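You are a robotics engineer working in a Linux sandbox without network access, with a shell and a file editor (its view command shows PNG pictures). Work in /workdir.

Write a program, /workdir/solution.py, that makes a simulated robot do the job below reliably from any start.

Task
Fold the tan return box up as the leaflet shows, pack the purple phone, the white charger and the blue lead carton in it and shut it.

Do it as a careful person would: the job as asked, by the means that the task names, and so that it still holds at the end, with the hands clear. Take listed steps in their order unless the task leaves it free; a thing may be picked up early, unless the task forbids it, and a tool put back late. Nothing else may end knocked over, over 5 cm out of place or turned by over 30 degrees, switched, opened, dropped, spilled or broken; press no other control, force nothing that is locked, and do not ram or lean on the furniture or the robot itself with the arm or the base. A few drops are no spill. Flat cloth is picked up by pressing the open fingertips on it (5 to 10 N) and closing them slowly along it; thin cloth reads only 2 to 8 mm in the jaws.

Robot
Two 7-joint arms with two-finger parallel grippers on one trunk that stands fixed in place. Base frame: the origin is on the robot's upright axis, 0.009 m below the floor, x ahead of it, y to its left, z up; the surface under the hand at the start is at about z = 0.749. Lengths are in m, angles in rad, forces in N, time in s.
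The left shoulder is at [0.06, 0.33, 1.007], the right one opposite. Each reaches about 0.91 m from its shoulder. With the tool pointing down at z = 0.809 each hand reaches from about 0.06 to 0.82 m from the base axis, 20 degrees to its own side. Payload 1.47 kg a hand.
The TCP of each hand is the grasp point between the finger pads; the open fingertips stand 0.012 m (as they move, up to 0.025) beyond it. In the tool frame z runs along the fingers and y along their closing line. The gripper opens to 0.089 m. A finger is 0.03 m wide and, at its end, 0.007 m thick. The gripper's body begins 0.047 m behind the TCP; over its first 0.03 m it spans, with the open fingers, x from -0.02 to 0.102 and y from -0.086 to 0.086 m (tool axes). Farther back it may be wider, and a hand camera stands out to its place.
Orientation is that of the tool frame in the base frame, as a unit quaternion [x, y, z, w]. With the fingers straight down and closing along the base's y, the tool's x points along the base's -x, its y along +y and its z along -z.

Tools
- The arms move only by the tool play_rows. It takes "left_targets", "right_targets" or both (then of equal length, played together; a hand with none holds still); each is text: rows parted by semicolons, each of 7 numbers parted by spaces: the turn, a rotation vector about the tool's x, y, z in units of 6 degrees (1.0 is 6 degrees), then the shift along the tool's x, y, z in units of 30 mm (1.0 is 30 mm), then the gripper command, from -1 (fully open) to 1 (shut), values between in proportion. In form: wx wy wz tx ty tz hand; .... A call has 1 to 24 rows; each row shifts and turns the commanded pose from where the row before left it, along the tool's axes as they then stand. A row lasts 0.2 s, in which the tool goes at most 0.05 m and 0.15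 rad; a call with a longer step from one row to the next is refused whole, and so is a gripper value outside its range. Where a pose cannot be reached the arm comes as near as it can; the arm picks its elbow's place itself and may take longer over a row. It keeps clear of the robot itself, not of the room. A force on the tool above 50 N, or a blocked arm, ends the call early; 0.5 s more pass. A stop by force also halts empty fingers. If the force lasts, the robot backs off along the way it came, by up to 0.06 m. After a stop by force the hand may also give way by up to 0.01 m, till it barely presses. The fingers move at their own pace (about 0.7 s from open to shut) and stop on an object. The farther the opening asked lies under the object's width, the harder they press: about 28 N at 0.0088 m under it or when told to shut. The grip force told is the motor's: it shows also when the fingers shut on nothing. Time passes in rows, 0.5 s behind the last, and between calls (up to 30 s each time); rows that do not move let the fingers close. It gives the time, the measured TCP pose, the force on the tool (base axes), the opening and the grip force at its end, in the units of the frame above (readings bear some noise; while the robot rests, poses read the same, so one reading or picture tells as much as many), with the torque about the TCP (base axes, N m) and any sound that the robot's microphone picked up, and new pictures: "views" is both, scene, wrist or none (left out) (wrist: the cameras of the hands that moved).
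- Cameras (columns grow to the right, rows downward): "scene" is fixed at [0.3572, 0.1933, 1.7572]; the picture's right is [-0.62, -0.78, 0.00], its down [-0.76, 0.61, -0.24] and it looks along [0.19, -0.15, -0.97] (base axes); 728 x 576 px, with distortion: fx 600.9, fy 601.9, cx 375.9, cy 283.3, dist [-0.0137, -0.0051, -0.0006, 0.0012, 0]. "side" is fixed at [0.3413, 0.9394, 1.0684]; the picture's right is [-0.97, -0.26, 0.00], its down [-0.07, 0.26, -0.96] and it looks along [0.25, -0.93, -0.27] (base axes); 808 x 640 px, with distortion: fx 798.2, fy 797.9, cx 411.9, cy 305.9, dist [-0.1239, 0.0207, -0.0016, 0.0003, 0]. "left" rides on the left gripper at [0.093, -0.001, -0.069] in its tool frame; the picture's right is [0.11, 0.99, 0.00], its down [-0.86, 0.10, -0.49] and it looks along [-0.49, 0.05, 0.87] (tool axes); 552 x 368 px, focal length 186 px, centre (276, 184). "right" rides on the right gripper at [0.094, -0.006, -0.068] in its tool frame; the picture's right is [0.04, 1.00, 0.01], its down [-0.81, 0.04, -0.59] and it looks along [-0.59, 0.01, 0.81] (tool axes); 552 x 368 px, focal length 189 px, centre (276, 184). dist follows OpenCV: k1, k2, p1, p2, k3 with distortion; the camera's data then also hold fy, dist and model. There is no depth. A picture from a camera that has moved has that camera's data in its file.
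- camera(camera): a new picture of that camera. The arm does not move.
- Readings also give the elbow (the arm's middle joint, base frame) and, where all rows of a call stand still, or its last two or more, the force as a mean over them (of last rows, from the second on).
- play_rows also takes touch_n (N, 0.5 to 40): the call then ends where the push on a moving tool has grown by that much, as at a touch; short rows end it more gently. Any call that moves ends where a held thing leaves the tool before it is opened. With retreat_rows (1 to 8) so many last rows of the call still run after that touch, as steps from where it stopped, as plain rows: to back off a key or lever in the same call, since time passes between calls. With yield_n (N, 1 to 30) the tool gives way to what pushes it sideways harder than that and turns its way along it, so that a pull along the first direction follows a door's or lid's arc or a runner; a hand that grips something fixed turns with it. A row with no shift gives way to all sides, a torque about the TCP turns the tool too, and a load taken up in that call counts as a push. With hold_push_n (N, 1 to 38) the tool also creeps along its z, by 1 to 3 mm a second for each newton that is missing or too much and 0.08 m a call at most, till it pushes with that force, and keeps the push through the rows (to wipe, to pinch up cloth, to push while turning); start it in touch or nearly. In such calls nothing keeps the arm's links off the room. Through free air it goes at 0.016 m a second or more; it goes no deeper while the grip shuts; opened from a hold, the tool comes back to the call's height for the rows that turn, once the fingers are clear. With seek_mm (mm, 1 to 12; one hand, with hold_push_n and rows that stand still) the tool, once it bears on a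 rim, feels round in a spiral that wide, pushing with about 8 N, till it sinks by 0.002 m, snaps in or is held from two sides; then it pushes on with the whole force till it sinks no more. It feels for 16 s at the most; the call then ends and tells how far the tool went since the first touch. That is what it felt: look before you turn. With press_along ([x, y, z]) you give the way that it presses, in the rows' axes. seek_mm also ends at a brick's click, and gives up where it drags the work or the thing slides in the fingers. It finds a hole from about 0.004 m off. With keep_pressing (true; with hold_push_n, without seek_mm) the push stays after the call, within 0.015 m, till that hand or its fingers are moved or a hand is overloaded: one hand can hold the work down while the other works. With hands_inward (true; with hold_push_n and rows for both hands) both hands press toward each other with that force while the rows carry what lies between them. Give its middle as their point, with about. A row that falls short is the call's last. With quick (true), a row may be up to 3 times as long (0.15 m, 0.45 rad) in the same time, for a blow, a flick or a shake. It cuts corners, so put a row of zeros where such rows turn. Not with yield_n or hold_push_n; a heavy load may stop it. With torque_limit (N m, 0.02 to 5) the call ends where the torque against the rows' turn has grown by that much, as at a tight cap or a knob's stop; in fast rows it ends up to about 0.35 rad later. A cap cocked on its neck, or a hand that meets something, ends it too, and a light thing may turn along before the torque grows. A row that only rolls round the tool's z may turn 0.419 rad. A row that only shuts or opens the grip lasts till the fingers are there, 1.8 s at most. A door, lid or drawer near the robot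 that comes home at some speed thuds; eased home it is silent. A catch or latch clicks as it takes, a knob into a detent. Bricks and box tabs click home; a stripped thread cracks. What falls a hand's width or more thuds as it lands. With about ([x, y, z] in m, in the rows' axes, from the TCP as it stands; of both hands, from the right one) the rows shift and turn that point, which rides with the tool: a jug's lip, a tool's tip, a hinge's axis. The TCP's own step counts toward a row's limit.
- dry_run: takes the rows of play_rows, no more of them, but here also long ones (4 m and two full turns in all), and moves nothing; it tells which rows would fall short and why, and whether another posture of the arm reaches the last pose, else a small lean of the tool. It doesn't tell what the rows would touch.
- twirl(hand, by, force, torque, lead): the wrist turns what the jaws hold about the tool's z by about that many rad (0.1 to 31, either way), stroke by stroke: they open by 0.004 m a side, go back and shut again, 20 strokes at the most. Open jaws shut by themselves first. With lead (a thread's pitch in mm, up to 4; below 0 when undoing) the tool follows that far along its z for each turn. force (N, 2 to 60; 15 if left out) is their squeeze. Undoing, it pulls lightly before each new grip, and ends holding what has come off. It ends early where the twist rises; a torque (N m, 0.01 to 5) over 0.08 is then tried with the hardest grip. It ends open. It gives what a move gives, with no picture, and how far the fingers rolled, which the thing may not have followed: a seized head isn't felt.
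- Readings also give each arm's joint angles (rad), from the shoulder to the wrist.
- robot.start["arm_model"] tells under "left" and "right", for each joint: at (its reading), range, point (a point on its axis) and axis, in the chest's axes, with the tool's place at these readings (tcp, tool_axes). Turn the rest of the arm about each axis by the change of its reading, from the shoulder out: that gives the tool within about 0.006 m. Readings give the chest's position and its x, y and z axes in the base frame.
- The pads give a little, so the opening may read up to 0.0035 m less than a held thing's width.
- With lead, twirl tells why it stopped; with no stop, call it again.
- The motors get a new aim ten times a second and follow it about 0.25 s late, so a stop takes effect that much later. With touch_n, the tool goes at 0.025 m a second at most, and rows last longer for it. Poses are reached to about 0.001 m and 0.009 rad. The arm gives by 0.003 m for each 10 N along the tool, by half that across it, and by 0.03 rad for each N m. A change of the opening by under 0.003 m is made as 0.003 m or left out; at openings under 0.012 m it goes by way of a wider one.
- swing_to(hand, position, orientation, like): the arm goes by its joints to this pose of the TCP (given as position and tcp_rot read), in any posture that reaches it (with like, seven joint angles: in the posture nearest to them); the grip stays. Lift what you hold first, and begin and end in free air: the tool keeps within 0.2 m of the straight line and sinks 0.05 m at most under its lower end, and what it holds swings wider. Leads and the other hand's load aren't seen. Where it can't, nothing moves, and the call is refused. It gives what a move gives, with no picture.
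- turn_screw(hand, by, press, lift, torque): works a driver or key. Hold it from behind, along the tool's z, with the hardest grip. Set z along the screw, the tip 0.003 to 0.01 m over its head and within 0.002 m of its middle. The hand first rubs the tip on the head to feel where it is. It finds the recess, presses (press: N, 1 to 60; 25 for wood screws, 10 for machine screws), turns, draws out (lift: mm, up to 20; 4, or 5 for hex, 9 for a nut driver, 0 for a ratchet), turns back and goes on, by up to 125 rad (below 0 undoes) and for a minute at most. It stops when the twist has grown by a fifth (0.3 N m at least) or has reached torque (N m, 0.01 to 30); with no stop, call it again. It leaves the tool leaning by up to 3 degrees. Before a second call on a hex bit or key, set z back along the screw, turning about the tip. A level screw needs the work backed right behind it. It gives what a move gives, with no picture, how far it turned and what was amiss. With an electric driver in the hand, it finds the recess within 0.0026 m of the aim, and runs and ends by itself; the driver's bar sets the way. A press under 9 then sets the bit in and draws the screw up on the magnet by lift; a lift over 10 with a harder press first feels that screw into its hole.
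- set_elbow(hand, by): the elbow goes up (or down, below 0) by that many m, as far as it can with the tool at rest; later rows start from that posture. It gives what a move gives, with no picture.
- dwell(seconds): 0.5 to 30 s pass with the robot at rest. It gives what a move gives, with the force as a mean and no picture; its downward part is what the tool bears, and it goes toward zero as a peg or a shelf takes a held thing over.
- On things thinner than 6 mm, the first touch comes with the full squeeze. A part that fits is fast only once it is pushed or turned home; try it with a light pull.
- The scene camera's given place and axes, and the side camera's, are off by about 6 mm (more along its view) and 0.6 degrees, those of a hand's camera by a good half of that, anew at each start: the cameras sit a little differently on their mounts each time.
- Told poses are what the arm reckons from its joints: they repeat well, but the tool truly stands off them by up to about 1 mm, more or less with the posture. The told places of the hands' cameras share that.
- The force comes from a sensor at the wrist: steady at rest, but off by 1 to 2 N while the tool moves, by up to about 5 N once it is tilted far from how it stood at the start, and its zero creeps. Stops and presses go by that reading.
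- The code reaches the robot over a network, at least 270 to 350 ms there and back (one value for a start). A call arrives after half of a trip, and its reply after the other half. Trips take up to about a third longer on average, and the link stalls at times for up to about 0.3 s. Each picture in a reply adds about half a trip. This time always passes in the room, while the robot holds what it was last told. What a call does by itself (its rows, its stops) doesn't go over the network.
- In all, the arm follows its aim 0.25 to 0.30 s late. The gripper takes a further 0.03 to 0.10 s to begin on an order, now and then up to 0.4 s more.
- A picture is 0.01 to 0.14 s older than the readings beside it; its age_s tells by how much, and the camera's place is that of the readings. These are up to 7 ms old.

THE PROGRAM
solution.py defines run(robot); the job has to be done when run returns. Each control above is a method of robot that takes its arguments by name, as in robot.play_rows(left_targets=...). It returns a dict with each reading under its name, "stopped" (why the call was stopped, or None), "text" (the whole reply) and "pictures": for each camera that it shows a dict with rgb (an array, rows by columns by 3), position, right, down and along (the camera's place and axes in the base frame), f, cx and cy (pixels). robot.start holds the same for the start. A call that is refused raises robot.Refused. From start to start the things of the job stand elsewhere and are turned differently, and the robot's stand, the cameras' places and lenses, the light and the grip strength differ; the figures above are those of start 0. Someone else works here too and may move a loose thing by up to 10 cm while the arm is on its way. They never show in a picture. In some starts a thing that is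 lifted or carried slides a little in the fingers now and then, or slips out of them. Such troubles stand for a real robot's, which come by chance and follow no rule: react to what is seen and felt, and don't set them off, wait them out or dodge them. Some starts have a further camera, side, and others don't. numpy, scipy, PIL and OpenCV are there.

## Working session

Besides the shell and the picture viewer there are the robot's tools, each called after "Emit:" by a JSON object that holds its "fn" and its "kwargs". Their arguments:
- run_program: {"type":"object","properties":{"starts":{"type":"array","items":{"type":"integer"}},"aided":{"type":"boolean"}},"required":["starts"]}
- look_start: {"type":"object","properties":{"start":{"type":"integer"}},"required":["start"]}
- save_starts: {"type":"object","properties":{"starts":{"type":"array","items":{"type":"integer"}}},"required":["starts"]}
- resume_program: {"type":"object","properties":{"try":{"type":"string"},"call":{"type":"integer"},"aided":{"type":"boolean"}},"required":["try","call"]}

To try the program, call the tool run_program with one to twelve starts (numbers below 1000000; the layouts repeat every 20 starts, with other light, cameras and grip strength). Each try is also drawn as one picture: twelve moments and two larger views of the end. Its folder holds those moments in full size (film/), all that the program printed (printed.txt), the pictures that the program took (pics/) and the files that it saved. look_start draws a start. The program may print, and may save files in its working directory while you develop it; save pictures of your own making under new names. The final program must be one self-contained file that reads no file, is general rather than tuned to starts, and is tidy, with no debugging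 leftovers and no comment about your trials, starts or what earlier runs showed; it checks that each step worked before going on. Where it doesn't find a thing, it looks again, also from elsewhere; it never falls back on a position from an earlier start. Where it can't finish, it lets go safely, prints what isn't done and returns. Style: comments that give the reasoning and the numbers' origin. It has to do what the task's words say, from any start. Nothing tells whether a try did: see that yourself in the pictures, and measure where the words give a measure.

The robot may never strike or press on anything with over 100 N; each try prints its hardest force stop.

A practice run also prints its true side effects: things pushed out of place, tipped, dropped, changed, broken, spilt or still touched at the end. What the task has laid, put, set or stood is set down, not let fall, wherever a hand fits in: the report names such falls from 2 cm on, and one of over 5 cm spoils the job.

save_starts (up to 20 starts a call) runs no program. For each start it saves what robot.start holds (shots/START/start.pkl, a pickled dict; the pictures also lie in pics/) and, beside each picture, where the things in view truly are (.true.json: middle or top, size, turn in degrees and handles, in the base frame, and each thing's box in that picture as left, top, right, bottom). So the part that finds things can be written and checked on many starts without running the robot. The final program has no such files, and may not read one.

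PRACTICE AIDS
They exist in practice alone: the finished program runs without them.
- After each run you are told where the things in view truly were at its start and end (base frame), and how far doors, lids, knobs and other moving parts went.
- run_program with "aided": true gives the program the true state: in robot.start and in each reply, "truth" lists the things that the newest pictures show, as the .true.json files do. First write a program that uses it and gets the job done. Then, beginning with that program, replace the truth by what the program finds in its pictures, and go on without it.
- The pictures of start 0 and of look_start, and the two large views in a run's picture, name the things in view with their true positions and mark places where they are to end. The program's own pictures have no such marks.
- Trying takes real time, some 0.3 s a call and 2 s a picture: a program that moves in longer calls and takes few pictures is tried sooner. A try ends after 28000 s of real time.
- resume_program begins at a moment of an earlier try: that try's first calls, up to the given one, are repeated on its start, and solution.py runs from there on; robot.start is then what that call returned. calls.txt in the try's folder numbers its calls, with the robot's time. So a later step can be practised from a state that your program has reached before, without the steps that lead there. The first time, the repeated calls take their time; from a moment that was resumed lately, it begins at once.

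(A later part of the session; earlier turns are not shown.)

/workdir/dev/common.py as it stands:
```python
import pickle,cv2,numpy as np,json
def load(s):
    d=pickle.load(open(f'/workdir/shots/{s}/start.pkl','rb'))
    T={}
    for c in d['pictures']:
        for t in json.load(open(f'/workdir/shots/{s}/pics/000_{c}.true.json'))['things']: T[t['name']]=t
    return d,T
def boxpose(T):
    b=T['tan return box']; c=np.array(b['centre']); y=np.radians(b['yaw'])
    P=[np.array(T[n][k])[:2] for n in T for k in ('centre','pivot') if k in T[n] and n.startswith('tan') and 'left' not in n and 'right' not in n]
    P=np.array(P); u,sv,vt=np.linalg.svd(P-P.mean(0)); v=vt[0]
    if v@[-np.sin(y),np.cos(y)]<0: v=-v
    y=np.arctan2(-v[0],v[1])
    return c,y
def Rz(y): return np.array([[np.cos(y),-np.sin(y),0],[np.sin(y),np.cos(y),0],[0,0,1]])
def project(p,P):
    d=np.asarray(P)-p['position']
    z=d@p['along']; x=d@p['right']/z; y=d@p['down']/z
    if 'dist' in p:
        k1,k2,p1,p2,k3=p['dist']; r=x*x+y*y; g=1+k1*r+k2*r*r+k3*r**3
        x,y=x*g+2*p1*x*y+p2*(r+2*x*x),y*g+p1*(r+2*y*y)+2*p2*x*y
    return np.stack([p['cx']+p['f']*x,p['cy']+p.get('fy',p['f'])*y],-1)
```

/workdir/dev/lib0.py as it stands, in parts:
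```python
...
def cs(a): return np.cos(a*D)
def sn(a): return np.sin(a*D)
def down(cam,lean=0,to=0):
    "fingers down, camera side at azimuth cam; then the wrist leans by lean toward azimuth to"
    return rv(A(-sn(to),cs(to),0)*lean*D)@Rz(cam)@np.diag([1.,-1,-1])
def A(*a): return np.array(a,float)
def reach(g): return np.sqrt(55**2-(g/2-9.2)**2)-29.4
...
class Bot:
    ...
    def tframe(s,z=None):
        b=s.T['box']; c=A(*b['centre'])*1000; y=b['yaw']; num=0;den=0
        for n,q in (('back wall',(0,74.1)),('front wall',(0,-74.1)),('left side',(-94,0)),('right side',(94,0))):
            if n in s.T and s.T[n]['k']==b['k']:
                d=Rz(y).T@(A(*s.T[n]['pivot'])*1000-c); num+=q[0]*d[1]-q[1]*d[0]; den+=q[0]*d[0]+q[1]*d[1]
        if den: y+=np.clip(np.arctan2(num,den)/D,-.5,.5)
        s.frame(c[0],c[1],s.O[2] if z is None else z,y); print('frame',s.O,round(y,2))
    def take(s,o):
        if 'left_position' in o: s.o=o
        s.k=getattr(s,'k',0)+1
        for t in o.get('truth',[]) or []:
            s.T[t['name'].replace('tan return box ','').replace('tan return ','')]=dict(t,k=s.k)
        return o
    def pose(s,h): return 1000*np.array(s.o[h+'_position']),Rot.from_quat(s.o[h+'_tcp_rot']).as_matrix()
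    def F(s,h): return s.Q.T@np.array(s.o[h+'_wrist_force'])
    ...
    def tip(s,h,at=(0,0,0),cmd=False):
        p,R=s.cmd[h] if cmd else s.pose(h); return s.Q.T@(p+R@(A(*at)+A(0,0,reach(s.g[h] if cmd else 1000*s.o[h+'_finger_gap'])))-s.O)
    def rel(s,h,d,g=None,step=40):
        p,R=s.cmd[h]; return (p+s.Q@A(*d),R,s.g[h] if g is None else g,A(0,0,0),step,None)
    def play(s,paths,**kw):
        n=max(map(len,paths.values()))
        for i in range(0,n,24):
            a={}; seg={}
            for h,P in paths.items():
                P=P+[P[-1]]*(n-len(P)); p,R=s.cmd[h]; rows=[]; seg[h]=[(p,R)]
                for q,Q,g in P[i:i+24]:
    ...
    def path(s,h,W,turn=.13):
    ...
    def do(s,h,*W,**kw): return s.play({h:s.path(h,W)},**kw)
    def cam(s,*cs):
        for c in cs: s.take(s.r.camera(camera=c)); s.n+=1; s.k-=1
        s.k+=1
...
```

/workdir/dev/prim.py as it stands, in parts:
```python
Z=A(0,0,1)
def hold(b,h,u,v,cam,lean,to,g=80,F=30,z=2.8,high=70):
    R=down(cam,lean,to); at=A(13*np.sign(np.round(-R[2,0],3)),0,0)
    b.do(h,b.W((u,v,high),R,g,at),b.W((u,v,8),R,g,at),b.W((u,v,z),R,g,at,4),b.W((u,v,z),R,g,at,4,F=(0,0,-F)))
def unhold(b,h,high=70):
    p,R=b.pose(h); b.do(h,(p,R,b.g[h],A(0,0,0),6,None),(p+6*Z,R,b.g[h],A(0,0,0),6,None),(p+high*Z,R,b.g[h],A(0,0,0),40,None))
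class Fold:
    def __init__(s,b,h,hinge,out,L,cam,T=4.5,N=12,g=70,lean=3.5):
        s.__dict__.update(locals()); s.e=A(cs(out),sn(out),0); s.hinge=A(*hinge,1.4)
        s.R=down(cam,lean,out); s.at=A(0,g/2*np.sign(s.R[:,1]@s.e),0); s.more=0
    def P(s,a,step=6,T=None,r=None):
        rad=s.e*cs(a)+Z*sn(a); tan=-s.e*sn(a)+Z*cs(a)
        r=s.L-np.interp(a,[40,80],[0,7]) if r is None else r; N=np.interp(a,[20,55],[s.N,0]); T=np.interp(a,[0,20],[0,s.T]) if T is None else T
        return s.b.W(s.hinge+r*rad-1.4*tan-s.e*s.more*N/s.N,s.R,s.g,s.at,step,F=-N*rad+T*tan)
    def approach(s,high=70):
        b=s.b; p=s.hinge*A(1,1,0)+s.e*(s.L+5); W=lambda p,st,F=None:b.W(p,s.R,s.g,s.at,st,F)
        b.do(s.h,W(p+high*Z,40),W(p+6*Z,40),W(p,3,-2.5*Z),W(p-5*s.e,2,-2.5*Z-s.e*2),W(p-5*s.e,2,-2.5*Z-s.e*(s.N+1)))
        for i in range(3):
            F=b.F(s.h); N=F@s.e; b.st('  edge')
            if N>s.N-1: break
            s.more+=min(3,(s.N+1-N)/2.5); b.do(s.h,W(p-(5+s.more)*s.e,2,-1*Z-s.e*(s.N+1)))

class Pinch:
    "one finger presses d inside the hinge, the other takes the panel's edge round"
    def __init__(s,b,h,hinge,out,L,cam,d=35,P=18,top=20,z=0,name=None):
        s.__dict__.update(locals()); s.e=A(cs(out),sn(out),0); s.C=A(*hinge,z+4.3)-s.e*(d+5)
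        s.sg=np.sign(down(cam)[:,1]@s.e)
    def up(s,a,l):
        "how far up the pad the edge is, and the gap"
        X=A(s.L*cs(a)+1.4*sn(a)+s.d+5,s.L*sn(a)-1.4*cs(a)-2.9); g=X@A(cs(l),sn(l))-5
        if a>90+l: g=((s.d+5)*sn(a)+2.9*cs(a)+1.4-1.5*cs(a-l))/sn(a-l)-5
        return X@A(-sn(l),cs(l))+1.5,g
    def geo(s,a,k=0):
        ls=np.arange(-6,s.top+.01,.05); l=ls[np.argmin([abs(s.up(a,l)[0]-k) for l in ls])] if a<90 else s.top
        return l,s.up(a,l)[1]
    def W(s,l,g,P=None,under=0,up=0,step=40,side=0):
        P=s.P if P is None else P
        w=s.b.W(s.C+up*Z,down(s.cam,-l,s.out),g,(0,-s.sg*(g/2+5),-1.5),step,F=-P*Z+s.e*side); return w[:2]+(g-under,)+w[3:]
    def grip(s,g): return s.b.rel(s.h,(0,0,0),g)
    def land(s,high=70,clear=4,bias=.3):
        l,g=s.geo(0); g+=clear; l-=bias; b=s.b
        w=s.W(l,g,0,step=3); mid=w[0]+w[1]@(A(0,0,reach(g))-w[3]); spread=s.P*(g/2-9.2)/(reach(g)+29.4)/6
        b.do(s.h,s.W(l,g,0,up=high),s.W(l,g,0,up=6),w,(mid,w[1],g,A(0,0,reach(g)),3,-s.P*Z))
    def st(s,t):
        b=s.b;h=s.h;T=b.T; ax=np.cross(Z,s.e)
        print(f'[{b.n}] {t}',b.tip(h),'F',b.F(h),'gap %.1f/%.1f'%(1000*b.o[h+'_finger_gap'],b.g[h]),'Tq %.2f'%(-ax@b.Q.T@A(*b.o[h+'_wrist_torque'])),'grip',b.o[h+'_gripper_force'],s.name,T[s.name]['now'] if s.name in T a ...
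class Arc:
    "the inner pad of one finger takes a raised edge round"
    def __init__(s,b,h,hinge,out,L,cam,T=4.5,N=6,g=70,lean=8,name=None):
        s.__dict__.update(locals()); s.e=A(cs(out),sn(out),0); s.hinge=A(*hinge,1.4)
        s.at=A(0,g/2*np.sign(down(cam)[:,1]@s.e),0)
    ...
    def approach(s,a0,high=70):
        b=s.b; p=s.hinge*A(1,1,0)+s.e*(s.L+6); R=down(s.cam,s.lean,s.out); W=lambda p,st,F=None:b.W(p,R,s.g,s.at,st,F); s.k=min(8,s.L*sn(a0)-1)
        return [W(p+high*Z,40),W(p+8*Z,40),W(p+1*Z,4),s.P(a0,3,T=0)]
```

```bash
cd /workdir
cat dev/top.py; python3 - <<'E'
import sys; sys.path.insert(0,'dev')
from common import *
for s in range(20):
    d,T=load(s); c,y=boxpose(T); R=Rz(y)
    P=lambda u,v:(c+R@[u/1000,v/1000,0])[:2]
    dl=lambda p:np.linalg.norm(p-[.06,.33]); dr=lambda p:np.linalg.norm(p-[.06,-.33])
    print(s,np.round(c,3),round(np.degrees(y)),'R->lid %.2f'%dr(P(0,135)),'R->front %.2f'%dr(P(0,-120)),'R->RFE %.2f'%dr(P(100,-100)),'| L->rside %.2f'%dl(P(100,30)),'L->rwing %.2f'%dl(P(90,200)),'L->base %.2f'%dl(P(0,0)),'side' in d['pictures'])
E
```

```text
from common import *
res=0.003
Y,X=np.meshgrid(np.arange(0.7,-0.8,-res),np.arange(1.2,0.0,-res))
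ims=[]
for s in range(20):
    d,T=load(s); c,y=boxpose(T)
    P=np.stack([X,Y,0*X+c[2]],-1)
    p=d['pictures']['scene']; uv=project(p,P).astype(np.float32)
    im=cv2.remap(p['rgb'],uv[...,0],uv[...,1],cv2.INTER_LINEAR)[...,::-1].copy()
    px=lambda x,y:(int((0.7-y)/res),int((1.2-x)/res))
    for sy in (.33,-.33): cv2.circle(im,px(.06,sy),4,(0,255,0),-1); cv2.circle(im,px(.06,sy),int(.715/res),(0,255,0),1)
    cv2.putText(im,str(s),(5,25),0,1,(0,255,255),2); ims.append(im)
cv2.imwrite('a.png',np.vstack([np.hstack(ims[i*4:i*4+4]) for i in range(5)]))
0 [0.558 0.165 0.751] 2 R->lid 0.80 R->front 0.63 R->RFE 0.72 | L->rside 0.61 L->rwing 0.58 L->base 0.52 True
1 [0.641 0.061 0.735] -9 R->lid 0.80 R->front 0.62 R->RFE 0.72 | L->rside 0.73 L->rwing 0.71 L->base 0.64 True
2 [ 0.55  -0.043  0.736] -33 R->lid 0.69 R->front 0.46 R->RFE 0.54 | L->rside 0.71 L->rwing 0.72 L->base 0.62 True
3 [0.493 0.035 0.751] -25 R->lid 0.69 R->front 0.46 R->RFE 0.54 | L->rside 0.62 L->rwing 0.62 L->base 0.52 True
4 [0.631 0.17  0.735] 11 R->lid 0.84 R->front 0.71 R->RFE 0.81 | L->rside 0.67 L->rwing 0.62 L->base 0.59 True
5 [0.626 0.168 0.746] -2 R->lid 0.85 R->front 0.68 R->RFE 0.77 | L->rside 0.68 L->rwing 0.66 L->base 0.59 True
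6 [0.503 0.136 0.735] 34 R->lid 0.68 R->front 0.63 R->RFE 0.73 | L->rside 0.52 L->rwing 0.41 L->base 0.48 True
7 [ 0.518 -0.188  0.743] -29 R->lid 0.58 R->front 0.40 R->RFE 0.50 | L->rside 0.78 L->rwing 0.74 L->base 0.69 True
8 [0.51  0.053 0.732] 29 R->lid 0.63 R->front 0.58 R->RFE 0.68 | L->rside 0.56 L->rwing 0.44 L->base 0.53 True
9 [0.559 0.057 0.748] 23 R->lid 0.68 R->front 0.61 R->RFE 0.71 | L->rside 0.61 L->rwing 0.51 L->base 0.57 True
10 [0.518 0.206 0.751] 23 R->lid 0.77 R->front 0.66 R->RFE 0.76 | L->rside 0.54 L->rwing 0.47 L->base 0.47 True
11 [0.473 0.206 0.745] 13 R->lid 0.77 R->front 0.61 R->RFE 0.70 | L->rside 0.51 L->rwing 0.47 L->base 0.43 True
12 [0.647 0.252 0.737] 10 R->lid 0.91 R->front 0.76 R->RFE 0.86 | L->rside 0.68 L->rwing 0.65 L->base 0.59 True
13 [0.521 0.13  0.732] 22 R->lid 0.71 R->front 0.61 R->RFE 0.72 | L->rside 0.56 L->rwing 0.47 L->base 0.50 True
14 [ 0.616 -0.061  0.743] 27 R->lid 0.63 R->front 0.63 R->RFE 0.73 | L->rside 0.71 L->rwing 0.57 L->base 0.68 True
15 [ 0.597 -0.111  0.745] -1 R->lid 0.65 R->front 0.54 R->RFE 0.65 | L->rside 0.76 L->rwing 0.68 L->base 0.69 True
16 [0.558 0.252 0.741] -7 R->lid 0.88 R->front 0.67 R->RFE 0.75 | L->rside 0.60 L->rwing 0.62 L->base 0.50 True
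17 [0.573 0.078 0.732] 9 R->lid 0.73 R->front 0.60 R->RFE 0.71 | L->rside 0.64 L->rwing 0.57 L->base 0.57 True
18 [0.558 0.144 0.734] 57 R->lid 0.67 R->front 0.73 R->RFE 0.81 | L->rside 0.53 L->rwing 0.38 L->base 0.53 True
19 [0.678 0.039 0.746] 40 R->lid 0.71 R->front 0.75 R->RFE 0.84 | L->rside 0.71 L->rwing 0.56 L->base 0.68 True
```

```bash
cd /workdir/dev && python3 top.py
```

```text
(no output)
```

View /workdir/dev/a.png

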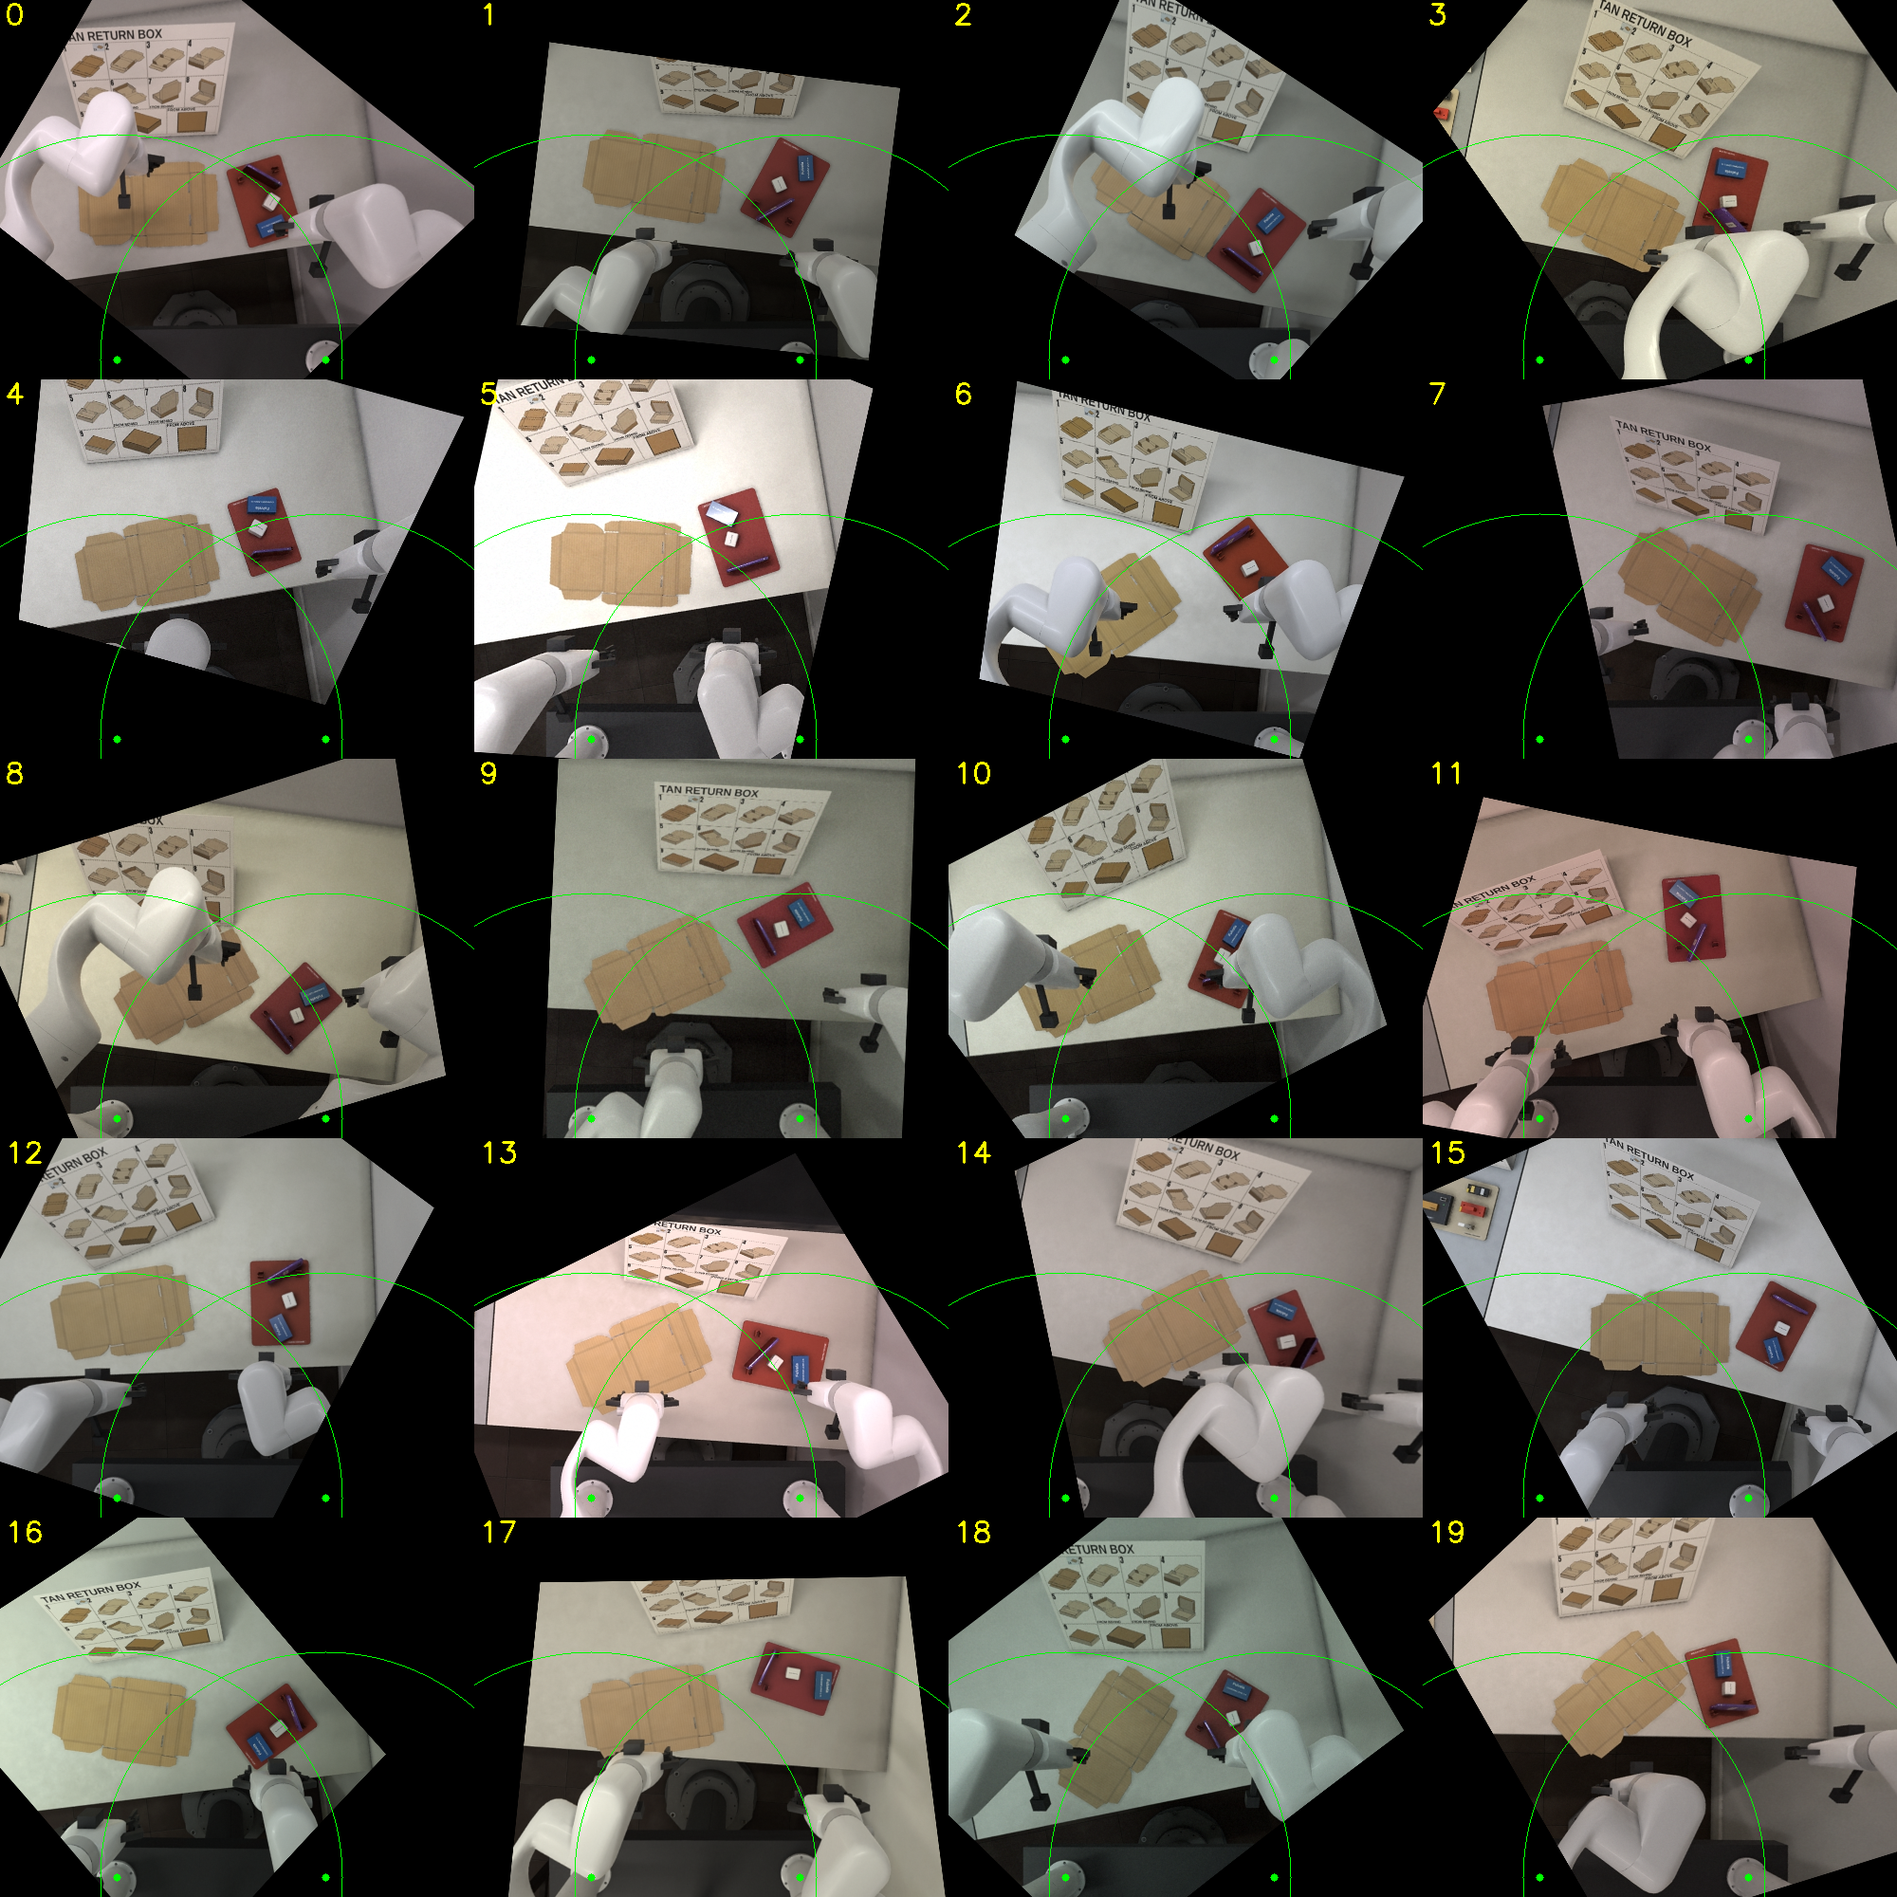

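```bash
cd /workdir && python3 - <<'E'
s=open('dev/prim.py').read()
s=s[:s.index('class Fold')]+s[s.index('class Pinch'):]
s=s.replace("T=4.5,N=6,g=70,lean=8","T=4.5,N=6,g=44,lean=8")
s=s.replace("(mid,w[1],g,A(0,0,reach(g)),3,-s.P*Z))","(mid,w[1],g,A(0,0,reach(g)),3,-9*Z))")
s+='''
def wait(b,t): b.take(b.r.dwell(seconds=t)); b.n+=1
def fold(b,h,name,hinge,out,L,cam,to,T=4.5):
    f=Pinch(b,h,hinge,out,L,cam,name=name); f.land(); l0,g0=f.geo(0); un=6
    at=lambda a,k,g:(lambda l,gg:f.W(l,gg,under=gg-g))(*f.geo(a,k))
    b.do(h,f.grip(g0-un)); f.st('shut')
    b.do(h,*[at(a,0,g0-un) for a in (2,6,11,16,16,16,16)]); f.st('16')
    b.do(h,at(8,0,g0-un),f.W(l0,g0+4,6),f.W(l0-.3,g0+4,6))
    b.do(h,f.grip(g0-un)); f.st('shut')
    b.do(h,*[at(a,2,g0-un-3.5*(a>15)) for a in (6,12,18,24,30,30,30,30,30,30)]); f.st('30')
    b.do(h,at(22,2,g0-un-3.5),at(15,2,g0-un),f.W(2,g0+8,0),f.W(0,g0+8,0,up=6)); f.st('off')
    f=Arc(b,h,hinge,out,L,cam,name=name,T=T)
    b.do(h,*f.approach(10)[1:],*[f.P(a) for a in np.linspace(15,to,14)]); wait(b,3); f.st('over')
    b.do(h,*[f.P(a,T=0) for a in np.linspace(to,75,7)]); b.do(h,b.rel(h,(0,0,45))); f.st('free')
def ear(b,h,su,sv,cam,to=155,z=21,r=26):
    R=down(cam); piv=A(su*95.5,sv*70.8,z)
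    def P(a,off=0,up=0,step=10):
        d=A(-su*sn(a),sv*cs(a),0); n=A(su*cs(a),sv*sn(a),0)
        return b.W(piv+r*d+n*(1.4+off+15*abs(n@R[:,0])+6.5*abs(n@R[:,1]))+up*Z,R,0,step=step)
    name={1:'right',-1:'left'}[su]+{1:' back',-1:' front'}[sv]+' ear'
    b.do(h,P(0,14,45,40),P(0,14,0,20),*[P(a) for a in np.linspace(0,to,9)]); wait(b,3); print(name,b.T.get(name,{}).get('now'),b.F(h))
    b.do(h,P(120),P(90,3),P(90,3,45,20)); print('   free',b.T.get(name,{}).get('now'))
'''
open('dev/prim.py','w').write(s)
E
cat > dev/e2.py <<'E'
def run(robot):
    b=Bot(robot); b.cam('side'); b.tframe(749); W=b.W
    hold(b,'right',0,-52,-90,30,-90,g=70); b.st('hold')
    fold(b,'left','left side',(-94,35),180,38,90,142); b.cam('side'); b.tframe()
    fold(b,'left','right side',(94,35),0,38,90,142); b.cam('side'); b.tframe()
    ear(b,'left',1,1,90); ear(b,'left',-1,1,90)
    unhold(b,'right'); hold(b,'right',40,-145,-90,35,-90,g=40,F=15); b.cam('side')
    ear(b,'left',-1,-1,90); b.do('left',W((0,20,80),down(90)))
    unhold(b,'right',20); hold(b,'right',-40,-145,-90,35,-90,g=40,F=15,high=20)
    ear(b,'left',1,-1,90); b.do('left',W((0,100,120),down(90))); unhold(b,'right'); b.cam('side','scene'); b.st('end')
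E
cat dev/lib0.py dev/prim.py dev/e2.py > solution.py
```

```text
(no output)
```

Emit:
{"fn": "resume_program", "kwargs": {"try": "003_start0", "call": 2, "aided": true}}

```text
start 0: the program ran to its end; ended at 132 s after 48 calls; force stops 0; side effects: the hand isn't clear of pc charger; picture: runs/016_start0/film.png
truly, at the start (base frame, m): tan return box middle [0.558, 0.165, 0.751], turned 2.0 degrees; purple phone middle [0.631, -0.121, 0.784], turned 4.0 degrees; tan return box inside top [0.558, 0.166, 0.752], turned 2.0 degrees; white charger middle [0.559, -0.155, 0.766], turned 148.0 degrees; blue lead carton middle [0.484, -0.155, 0.765], turned 112.0 degrees; tan return box back wall middle [0.555, 0.258, 0.751], turned to -0.0 degrees (shut 90.0, open 0.0); tan return box right back ear middle [0.668, 0.26, 0.751], turned to 0.0 degrees (shut 90.0, open 0.0); tan return box lid middle [0.553, 0.346, 0.751], turned to 0.0 degrees (shut 90.0, open 0.0); tan return box right lid wing middle [0.656, 0.351, 0.751], turned to 0.0 degrees (shut 90.0, open 0.0); tan return box right side middle [0.671, 0.168, 0.751], turned to 0.0 degrees (shut 90.0, open 0.0); tan return box left back ear middle [0.443, 0.254, 0.751], turned to 0.0 degrees (shut 90.0, open 0.0); red job board middle [0.564, -0.139, 0.762], turned -74.0 degrees; tan return box left lid wing middle [0.449, 0.345, 0.751], turned to 0.0 degrees (shut 90.0, open 0.0); tan return box lid flap middle [0.55, 0.429, 0.751], turned to 0.0 degrees (shut 90.0, open 0.0); tan return box left side middle [0.445, 0.161, 0.751], turned to 0.0 degrees (shut 90.0, open 0.0); tan return box front wall middle [0.561, 0.071, 0.751], turned to -0.0 degrees (shut 90.0, open 0.0)
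truly, at the end (base frame, m): tan return box middle [0.595, 0.161, 0.751], turned -11.0 degrees; purple phone middle [0.631, -0.121, 0.784], turned 4.0 degrees; tan return box inside top [0.596, 0.163, 0.752], turned -11.0 degrees; white charger middle [0.559, -0.155, 0.766], turned 148.0 degrees; blue lead carton middle [0.484, -0.155, 0.765], turned 112.0 degrees; tan return box inner wall middle [0.569, 0.026, 0.751], turned to 0.0 degrees (shut 90.0, open 0.0); tan return box wall top middle [0.573, 0.048, 0.751], turned to -0.0 degrees (shut 90.0, open 0.0); tan return box front wall middle [0.577, 0.07, 0.751], turned to 0.2 degrees (shut 90.0, open 0.0); tan return box left front ear middle [0.481, 0.088, 0.769], turned to 0.8 degrees (shut 90.0, open 0.0); tan return box left back ear middle [0.517, 0.271, 0.769], turned to -1.4 degrees (shut 90.0, open 0.0); tan return box right front ear middle [0.673, 0.05, 0.769], turned to -1.1 degrees (shut 90.0, open 0.0); tan return box back wall middle [0.613, 0.253, 0.751], turned to -0.1 degrees (shut 90.0, open 0.0); tan return box left side middle [0.499, 0.18, 0.77], turned to 78.9 degrees (shut 90.0, open 0.0); red job board middle [0.564, -0.139, 0.762], turned -74.0 degrees; tan return box left lid wing middle [0.529, 0.362, 0.751], turned to 0.2 degrees (shut 90.0, open 0.0); tan return box lid middle [0.63, 0.339, 0.751], turned to 0.0 degrees (shut 90.0, open 0.0)
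truly, parts that move: tan return box back wall turns from 90 (shut) to 0 (open) degrees: -0 at the start, -0.2 to 0.2 on the way, -0.1 at the end; tan return box right back ear turns from 90 (shut) to 0 (open) degrees: 0 at the start, -3.2 to 2.9 on the way, 2.7 at the end; tan return box lid turns from 90 (shut) to 0 (open) degrees: 0 at the start, -0.3 to 0 on the way, 0 at the end; tan return box right lid wing turns from 90 (shut) to 0 (open) degrees: 0 at the start, 0 to 0.1 on the way, 0.1 at the end; tan return box right side turns from 90 (shut) to 0 (open) degrees: 0 at the start, 0 to 135.8 on the way, 79.1 at the end; tan return box left back ear turns from 90 (shut) to 0 (open) degrees: 0 at the start, -6.9 to 1.1 on the way, -1.4 at the end; tan return box left lid wing turns from 90 (shut) to 0 (open) degrees: 0 at the start, 0 to 0.2 on the way, 0.2 at the end; tan return box lid flap turns from 90 (shut) to 0 (open) degrees: 0 at the start, 0 to 0 on the way, 0 at the end
frame [558. 165. 749.] 1.55
[2] hold t=14.0 l:[ -0.2 199.8 201. ] F[ 0.4 -0.1 -0.1] g0.0 r:[  1.7 -41.6   9.5] F[-1.7 -2.6 24.6] g73.6  | box [0. 0. 2.] 2.0 0 
[4] shut [-96.   34.8   1.3] F [-1.8  3.9 21.1] gap 70.3/67.1 Tq 0.41 grip 10.5 left side -0.0 [0. 0. 2.] 2.0
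[5] 16 [-94.7  34.9   5.6] F [ 0.1 -0.1 17.4] gap 71.3/67.1 Tq -0.82 grip 12.8 left side 13.3 [0. 0. 2.] 2.0
[7] shut [-95.9  34.7   1.4] F [-0.7  1.8 14.4] gap 70.0/67.1 Tq 0.12 grip 8.6 left side 0.0 [0. 0. 2.] 2.0
[8] 30 [-94.5  34.7   9.2] F [-1.4  1.1 18.9] gap 67.7/63.6 Tq -0.74 grip 13.3 left side 24.6 [0. 0. 2.] 2.0
[9] off [-99.6  35.6   8.8] F [ 0.4  0.1 -0.4] gap 81.5/81.1 Tq 0.05 grip 0.1 left side 9.4 [0. 0. 2.] 2.0
[11] over [-47.3  34.6  22.7] F [-2.3 -0.   6.9] gap 44.6/44.0 Tq 0.22 grip 2.0 left side 137.5 [ 1. -0.  2.] 1.0
[13] free [-82.6  35.1  76.5] F [-0.  -0.1 -0.4] gap 43.6/44.0 Tq -0.00 grip 0.0 left side 78.5 [ 1. -0.  2.] 1.0
frame [559. 165. 749.] 1.2
[16] shut [97.8 35.5  1.5] F [-1.9  1.  11.2] gap 69.3/67.1 Tq 0.02 grip 5.2 right side 0.0 [0. 0. 2.] 1.0
[17] 16 [95.8 35.6  4.8] F [ 2.7  0.1 15. ] gap 71.9/67.1 Tq -0.74 grip 13.3 right side 12.3 [0. 0. 2.] 1.0
[19] shut [98.5 36.3  1.5] F [-1.8  2.  11.5] gap 68.3/67.1 Tq -0.23 grip 4.2 right side 0.4 [0. 0. 2.] 1.0
[20] 30 [95.9 36.1  8.8] F [ 3.6  1.6 16.1] gap 67.7/63.6 Tq -0.66 grip 13.4 right side 23.7 [0. 0. 2.] 1.0
[21] off [99.7 35.2  8.2] F [ 0.1  0.1 -0.7] gap 81.5/81.1 Tq -0.04 grip 0.1 right side 5.9 [0. 0. 2.] 1.0
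[23] over [49.7 35.1 21.7] F [2.3 0.4 6.2] gap 45.2/44.0 Tq 0.15 grip 1.6 right side 135.8 [-1.  1.  2.] 2.0
[25] free [82.8 36.1 76.6] F [ 0.1  0.2 -0.5] gap 44.6/44.0 Tq -0.02 grip 0.0 right side 77.7 [-1.  1.  2.] 2.0
frame [558. 166. 749.] 1.72
right back ear -0.4 [1.9 1.4 2.9]
   free 2.9
left back ear -1.3 [-2.   1.3  0.5]
   free 1.1
   stopped: stopped in row 7 (right hand): the held thing left the tool; the commanded pose is now the measured one
left front ear 3.0 [-1.7 -0.4  0.4]
   free 0.7
   stopped: stopped in row 5 (right hand): the held thing left the tool; the commanded pose is now the measured one
right front ear -1.1 [ 0.1  0.2 -0.3]
   free -1.1
   stopped: stopped in row 4 (right hand): the held thing left the tool; the commanded pose is now the measured one
[48] end t=130.9 l:[  0.6  99.9 119.1] F[ 0.4 -0.   0. ] g0.0 r:[ -38.3 -134.8   14.8] F[-0.6  0.9  0.4] g39.9 LBE=-1 LFE=1 LS=79 RFE=-1 | box [36.8 -6.1  2. ] -11.0 0
```

```bash
cd /workdir && ./p | head -18; ./v - 'pics.*side' 3 2 250 220 560 420
```

```text
runs/016_start0/
frame [558. 165. 749.] 1.55
[2] hold t=14.0 l:[ -0.2 199.8 201. ] F[ 0.4 -0.1 -0.1] g0.0 r:[  1.7 -41.6   9.5] F[-1.7 -2.6 24.6] g73.6  | box [0. 0. 2.] 2.0 0 
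[4] shut [-96.   34.8   1.3] F [-1.8  3.9 21.1] gap 70.3/67.1 Tq 0.41 grip 10.5 left side -0.0 [0. 0. 2.] 2.0
[5] 16 [-94.7  34.9   5.6] F [ 0.1 -0.1 17.4] gap 71.3/67.1 Tq -0.82 grip 12.8 left side 13.3 [0. 0. 2.] 2.0
[7] shut [-95.9  34.7   1.4] F [-0.7  1.8 14.4] gap 70.0/67.1 Tq 0.12 grip 8.6 left side 0.0 [0. 0. 2.] 2.0
[8] 30 [-94.5  34.7   9.2] F [-1.4  1.1 18.9] gap 67.7/63.6 Tq -0.74 grip 13.3 left side 24.6 [0. 0. 2.] 2.0
[9] off [-99.6  35.6   8.8] F [ 0.4  0.1 -0.4] gap 81.5/81.1 Tq 0.05 grip 0.1 left side 9.4 [0. 0. 2.] 2.0
[11] over [-47.3  34.6  22.7] F [-2.3 -0.   6.9] gap 44.6/44.0 Tq 0.22 grip 2.0 left side 137.5 [ 1. -0.  2.] 1.0
[13] free [-82.6  35.1  76.5] F [-0.  -0.1 -0.4] gap 43.6/44.0 Tq -0.00 grip 0.0 left side 78.5 [ 1. -0.  2.] 1.0
frame [559. 165. 749.] 1.2
[16] shut [97.8 35.5  1.5] F [-1.9  1.  11.2] gap 69.3/67.1 Tq 0.02 grip 5.2 right side 0.0 [0. 0. 2.] 1.0
[17] 16 [95.8 35.6  4.8] F [ 2.7  0.1 15. ] gap 71.9/67.1 Tq -0.74 grip 13.3 right side 12.3 [0. 0. 2.] 1.0
[19] shut [98.5 36.3  1.5] F [-1.8  2.  11.5] gap 68.3/67.1 Tq -0.23 grip 4.2 right side 0.4 [0. 0. 2.] 1.0
[20] 30 [95.9 36.1  8.8] F [ 3.6  1.6 16.1] gap 67.7/63.6 Tq -0.66 grip 13.4 right side 23.7 [0. 0. 2.] 1.0
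[21] off [99.7 35.2  8.2] F [ 0.1  0.1 -0.7] gap 81.5/81.1 Tq -0.04 grip 0.1 right side 5.9 [0. 0. 2.] 1.0
[23] over [49.7 35.1 21.7] F [2.3 0.4 6.2] gap 45.2/44.0 Tq 0.15 grip 1.6 right side 135.8 [-1.  1.  2.] 2.0
[25] free [82.8 36.1 76.6] F [ 0.1  0.2 -0.5] gap 44.6/44.0 Tq -0.02 grip 0.0 right side 77.7 [-1.  1.  2.] 2.0
5 (800, 1860, 3)
```

```bash
cd /workdir && ls runs/016_start0/film; cat dev/e3.py
```

```text
00_0s.png
01_14s.png
02_27s.png
03_40s.png
04_51s.png
05_67s.png
06_80s.png
07_91s.png
08_102s.png
09_115s.png
10_131s.png
11_132s.png
def run(robot):
    b=Bot(robot); b.frame(0,0,751,0); W=b.W
    b.frame(0,0,b.T['box']['foot_top_z'][0]*1000,0)
    for pl,pr,cl,cr in (((520,480),(500,-110),200,150),((720,480),(740,-160),300,60),((600,480),(480,-450),20,-20)):
        b.go(left=[W((*pl,150),down(cl),0),W((*pl,3),down(cl),0)],right=[W((*pr,150),down(cr),0),W((*pr,3),down(cr),0)])
        for d in ((0,0,-5),(-4,0,-12),(-9,0,-12),(-4,4,-12),(-4,-4,-12),(-4,0,-6),(0,0,150)):
            b.go(left=[W(A(*pl,0)+d,down(cl),0,step=5 if d[2]<0 else 40)],right=[W(A(*pr,0)+d,down(cr),0,step=5 if d[2]<0 else 40)]); b.st()
```

View /workdir/runs/016_start0/film.png

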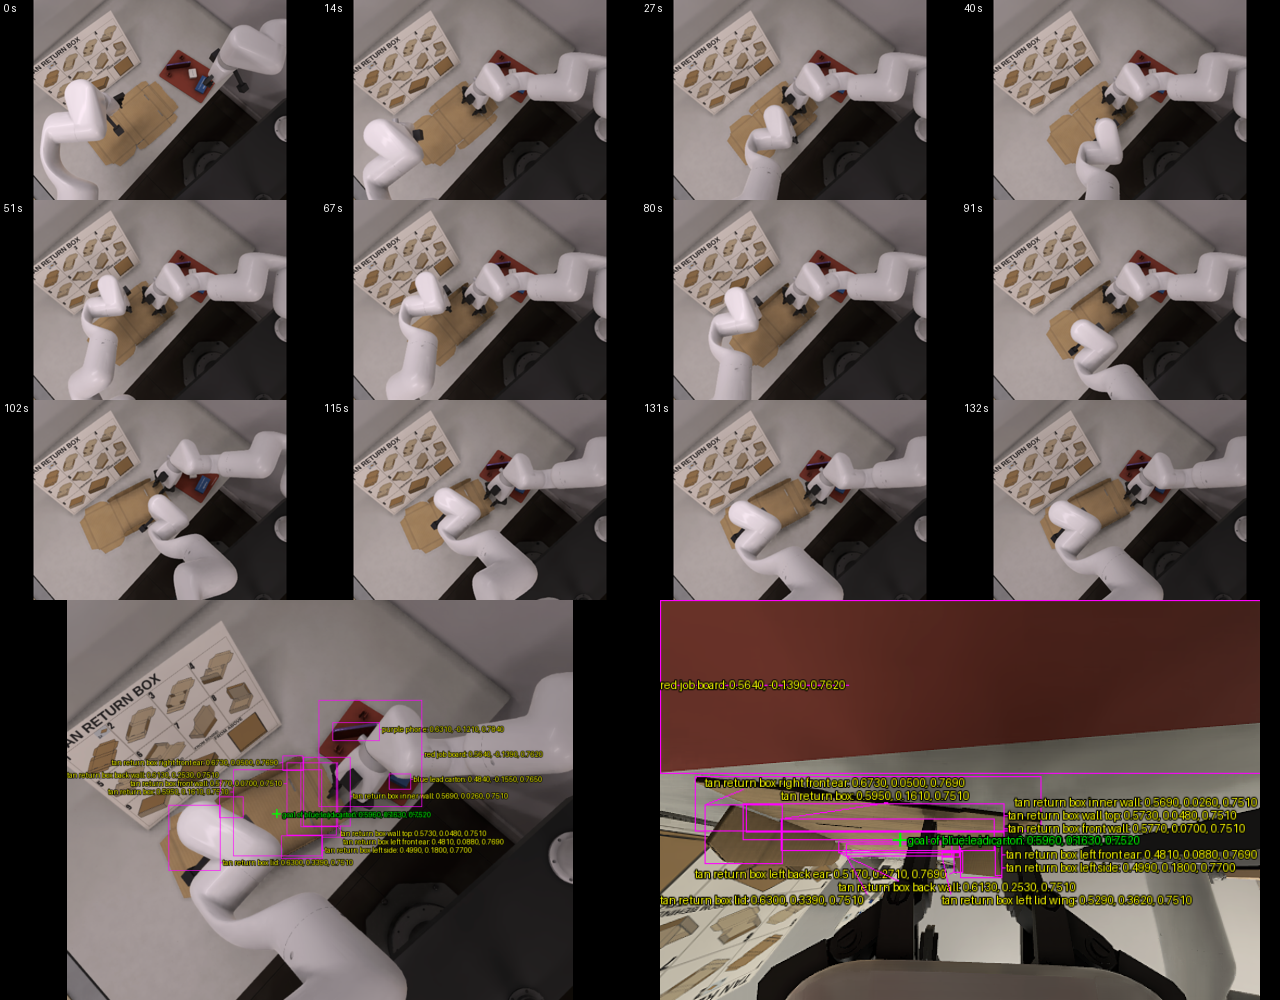

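```bash
cd /workdir && grep -n camera runs/016_start0/calls.txt
python3 - <<'E'
s=open('dev/lib0.py').read()
s=s.replace("""else s.pose(h)
                break
""","""else s.pose(h)
                if 'left the tool' in s.o['stopped'] and not getattr(s,'carry',0):
                    k=i+int(re.search(r'row (\\d+)',s.o['stopped'])[1]) if 'row ' in s.o['stopped'][:20] else i+24
                    rest={}
                    for h,P in paths.items():
                        P=P[min(k,len(P)-1):]; q,Q,g=P[0]; rest[h]=s.path(h,[(q,Q,g,A(0,0,0),30,None)])+P[1:]
                    return s.play(rest,**kw)
                break
""")
open('dev/lib0.py','w').write(s)
s=open('dev/prim.py').read()
s=s.replace("R=down(cam,lean,to); at=A(13*np.sign(np.round(-R[2,0],3)),0,0)","R=down(cam,lean,to); at=A(13*np.sign(np.round(-R[2,0],3)),5*np.sign(np.round(-R[2,1],3)),0)").replace("to,g=80,F=30","to,g=0,F=28")
s=s.replace("to=155,z=21,r=26","to=155,z=17,r=33").replace("su*95.5","su*97")
s=s.replace("piv+r*d+n*(1.4+off+15*abs(n@R[:,0])+6.5*abs(n@R[:,1]))+up*Z","piv+r*d+n*(1.4+off)+A(su*6.5*np.clip((90-a)/20,-1,1),sv*14,0)+up*Z")
a=s.index("    b.do(h,*[at(a,0,g0-un) for a in (2,6,11,16"); c=s.index("    f=Arc(b,h,hinge")
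s=s[:a]+"""    b.do(h,*[at(a,0,g0-un-3.5*(a>10)) for a in (2,6,11,16,21,26,31,31,31,31,31,31,31,31)]); f.st('31')
    b.do(h,at(22,0,g0-un-3.5),at(15,0,g0-un),f.W(2,g0+8,0),f.W(0,g0+8,0,up=6)); f.st('off')
"""+s[c:]
open('dev/prim.py','w').write(s)
E
cat > dev/e2.py <<'E'
def run(robot):
    b=Bot(robot); b.g['right']=70; b.cam('side'); b.tframe(749); W=b.W
    unhold(b,'right'); hold(b,'right',0,-45,0,35,-90); b.st('hold')
    ear(b,'left',1,1,90); ear(b,'left',-1,1,90)
    unhold(b,'right',30); hold(b,'right',40,-145,0,35,-90,F=20,high=30); b.cam('side'); b.st()
    ear(b,'left',-1,-1,90); b.do('left',W((0,20,80),down(90)))
    unhold(b,'right',20); hold(b,'right',-40,-145,0,35,-90,F=20,high=20)
    ear(b,'left',1,-1,90); b.do('left',W((0,100,120),down(90))); unhold(b,'right'); b.cam('side','scene'); b.st('end')
E
cat dev/lib0.py dev/prim.py dev/e2.py > solution.py
```

```text
3:3 9.6 s camera
16:16 41.3 s camera
28:28 68.4 s camera
37:37 96.8 s camera
49:49 131.2 s camera
50:50 131.7 s camera
```

Emit:
{"fn": "resume_program", "kwargs": {"try": "016_start0", "call": 28, "aided": true}}

```text
start 0: the program ran to its end; ended at 149 s after 29 calls; force stops 0; side effects: none; picture: runs/017_start0/film.png
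truly, at the start (base frame, m): tan return box middle [0.558, 0.165, 0.751], turned 2.0 degrees; purple phone middle [0.631, -0.121, 0.784], turned 4.0 degrees; tan return box inside top [0.558, 0.166, 0.752], turned 2.0 degrees; white charger middle [0.559, -0.155, 0.766], turned 148.0 degrees; blue lead carton middle [0.484, -0.155, 0.765], turned 112.0 degrees; tan return box back wall middle [0.555, 0.258, 0.751], turned to -0.0 degrees (shut 90.0, open 0.0); tan return box right back ear middle [0.668, 0.26, 0.751], turned to 0.0 degrees (shut 90.0, open 0.0); tan return box lid middle [0.553, 0.346, 0.751], turned to 0.0 degrees (shut 90.0, open 0.0); tan return box right lid wing middle [0.656, 0.351, 0.751], turned to 0.0 degrees (shut 90.0, open 0.0); tan return box right side middle [0.671, 0.168, 0.751], turned to 0.0 degrees (shut 90.0, open 0.0); tan return box left back ear middle [0.443, 0.254, 0.751], turned to 0.0 degrees (shut 90.0, open 0.0); red job board middle [0.564, -0.139, 0.762], turned -74.0 degrees; tan return box left lid wing middle [0.449, 0.345, 0.751], turned to 0.0 degrees (shut 90.0, open 0.0); tan return box lid flap middle [0.55, 0.429, 0.751], turned to 0.0 degrees (shut 90.0, open 0.0); tan return box left side middle [0.445, 0.161, 0.751], turned to 0.0 degrees (shut 90.0, open 0.0); tan return box front wall middle [0.561, 0.071, 0.751], turned to -0.0 degrees (shut 90.0, open 0.0)
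truly, at the end (base frame, m): tan return box middle [0.557, 0.165, 0.751], turned 1.0 degrees; purple phone middle [0.631, -0.121, 0.784], turned 4.0 degrees; tan return box inside top [0.557, 0.167, 0.752], turned 1.0 degrees; white charger middle [0.559, -0.155, 0.766], turned 148.0 degrees; blue lead carton middle [0.484, -0.155, 0.765], turned 112.0 degrees; tan return box inner wall middle [0.56, 0.028, 0.751], turned to 0.1 degrees (shut 90.0, open 0.0); tan return box wall top middle [0.559, 0.05, 0.751], turned to -0.1 degrees (shut 90.0, open 0.0); tan return box left front ear middle [0.481, 0.091, 0.776], turned to 86.5 degrees (shut 90.0, open 0.0); tan return box front wall middle [0.559, 0.072, 0.751], turned to 0.0 degrees (shut 90.0, open 0.0); tan return box back wall middle [0.554, 0.259, 0.751], turned to -0.0 degrees (shut 90.0, open 0.0); tan return box right back ear middle [0.634, 0.239, 0.776], turned to 87.9 degrees (shut 90.0, open 0.0); tan return box left back ear middle [0.476, 0.236, 0.775], turned to 86.1 degrees (shut 90.0, open 0.0); tan return box right front ear middle [0.636, 0.096, 0.776], turned to 89.5 degrees (shut 90.0, open 0.0); tan return box lid middle [0.552, 0.346, 0.751], turned to 0.0 degrees (shut 90.0, open 0.0); red job board middle [0.564, -0.139, 0.762], turned -74.0 degrees; tan return box left side middle [0.457, 0.163, 0.769], turned to 73.3 degrees (shut 90.0, open 0.0)
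truly, parts that move: tan return box back wall turns from 90 (shut) to 0 (open) degrees: -0 at the start, -0 to -0 on the way, -0 at the end; tan return box right back ear turns from 90 (shut) to 0 (open) degrees: 0 at the start, -3.2 to 153.1 on the way, 87.9 at the end; tan return box lid turns from 90 (shut) to 0 (open) degrees: 0 at the start, 0 to 0 on the way, 0 at the end; tan return box right lid wing turns from 90 (shut) to 0 (open) degrees: 0 at the start, 0 to 0 on the way, 0 at the end; tan return box right side turns from 90 (shut) to 0 (open) degrees: 0 at the start, 0 to 135.8 on the way, 71 at the end; tan return box left back ear turns from 90 (shut) to 0 (open) degrees: 0 at the start, -6.9 to 150.8 on the way, 86.1 at the end; tan return box left lid wing turns from 90 (shut) to 0 (open) degrees: 0 at the start, 0 to 0 on the way, 0 at the end; tan return box lid flap turns from 90 (shut) to 0 (open) degrees: 0 at the start, 0 to 0 on the way, 0 at the end
frame [558. 166. 749.] 1.72
   stopped: stopped in row 4 (right hand): the held thing left the tool; the commanded pose is now the measured one
[4] hold t=77.6 l:[84.2 33.6 76.9] F[ 0.2  0.1 -0.5] g44.6 r:[  0.3 -41.    3.9] F[-1.8 -0.8 31.4] g0.0 LBE=-1 LFE=-1 LS=78 RBE=-1 RFE=-1 RS=78 | box [-2.  -0.9  2. ] 1.0 0 
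right back ear 152.8 [-0.2  0.4 -0.4]
   free 87.9
left back ear 150.4 [0.7 0.6 0. ]
   free 86.1
[14]  t=109.1 l:[-63.3  89.2  60.6] F[ 0.5  0.2 -0.4] g0.0 r:[  40.1 -141.3    3.8] F[-0.4  0.9 20. ] g0.0 LBE=86 LFE=-1 LS=74 RBE=88 RFE=-1 | box [-2.  -0.9  2. ] 1.0 0 
left front ear 150.7 [ 0.6 -0.   0.1]
   free 86.5
right front ear 155.8 [ 0.1 -0.6 -0.2]
   free 89.5
[29] end t=147.4 l:[  1.3  98.8 120.1] F[ 0.3 -0.1 -0.3] g0.0 r:[ -41.4 -141.9   73.1] F[-0.7  0.8  0.5] g0.0 LBE=86 LFE=86 LS=73 RBE=88 RFE=90 | box [-1. -1.  2.] 1.0 0
```

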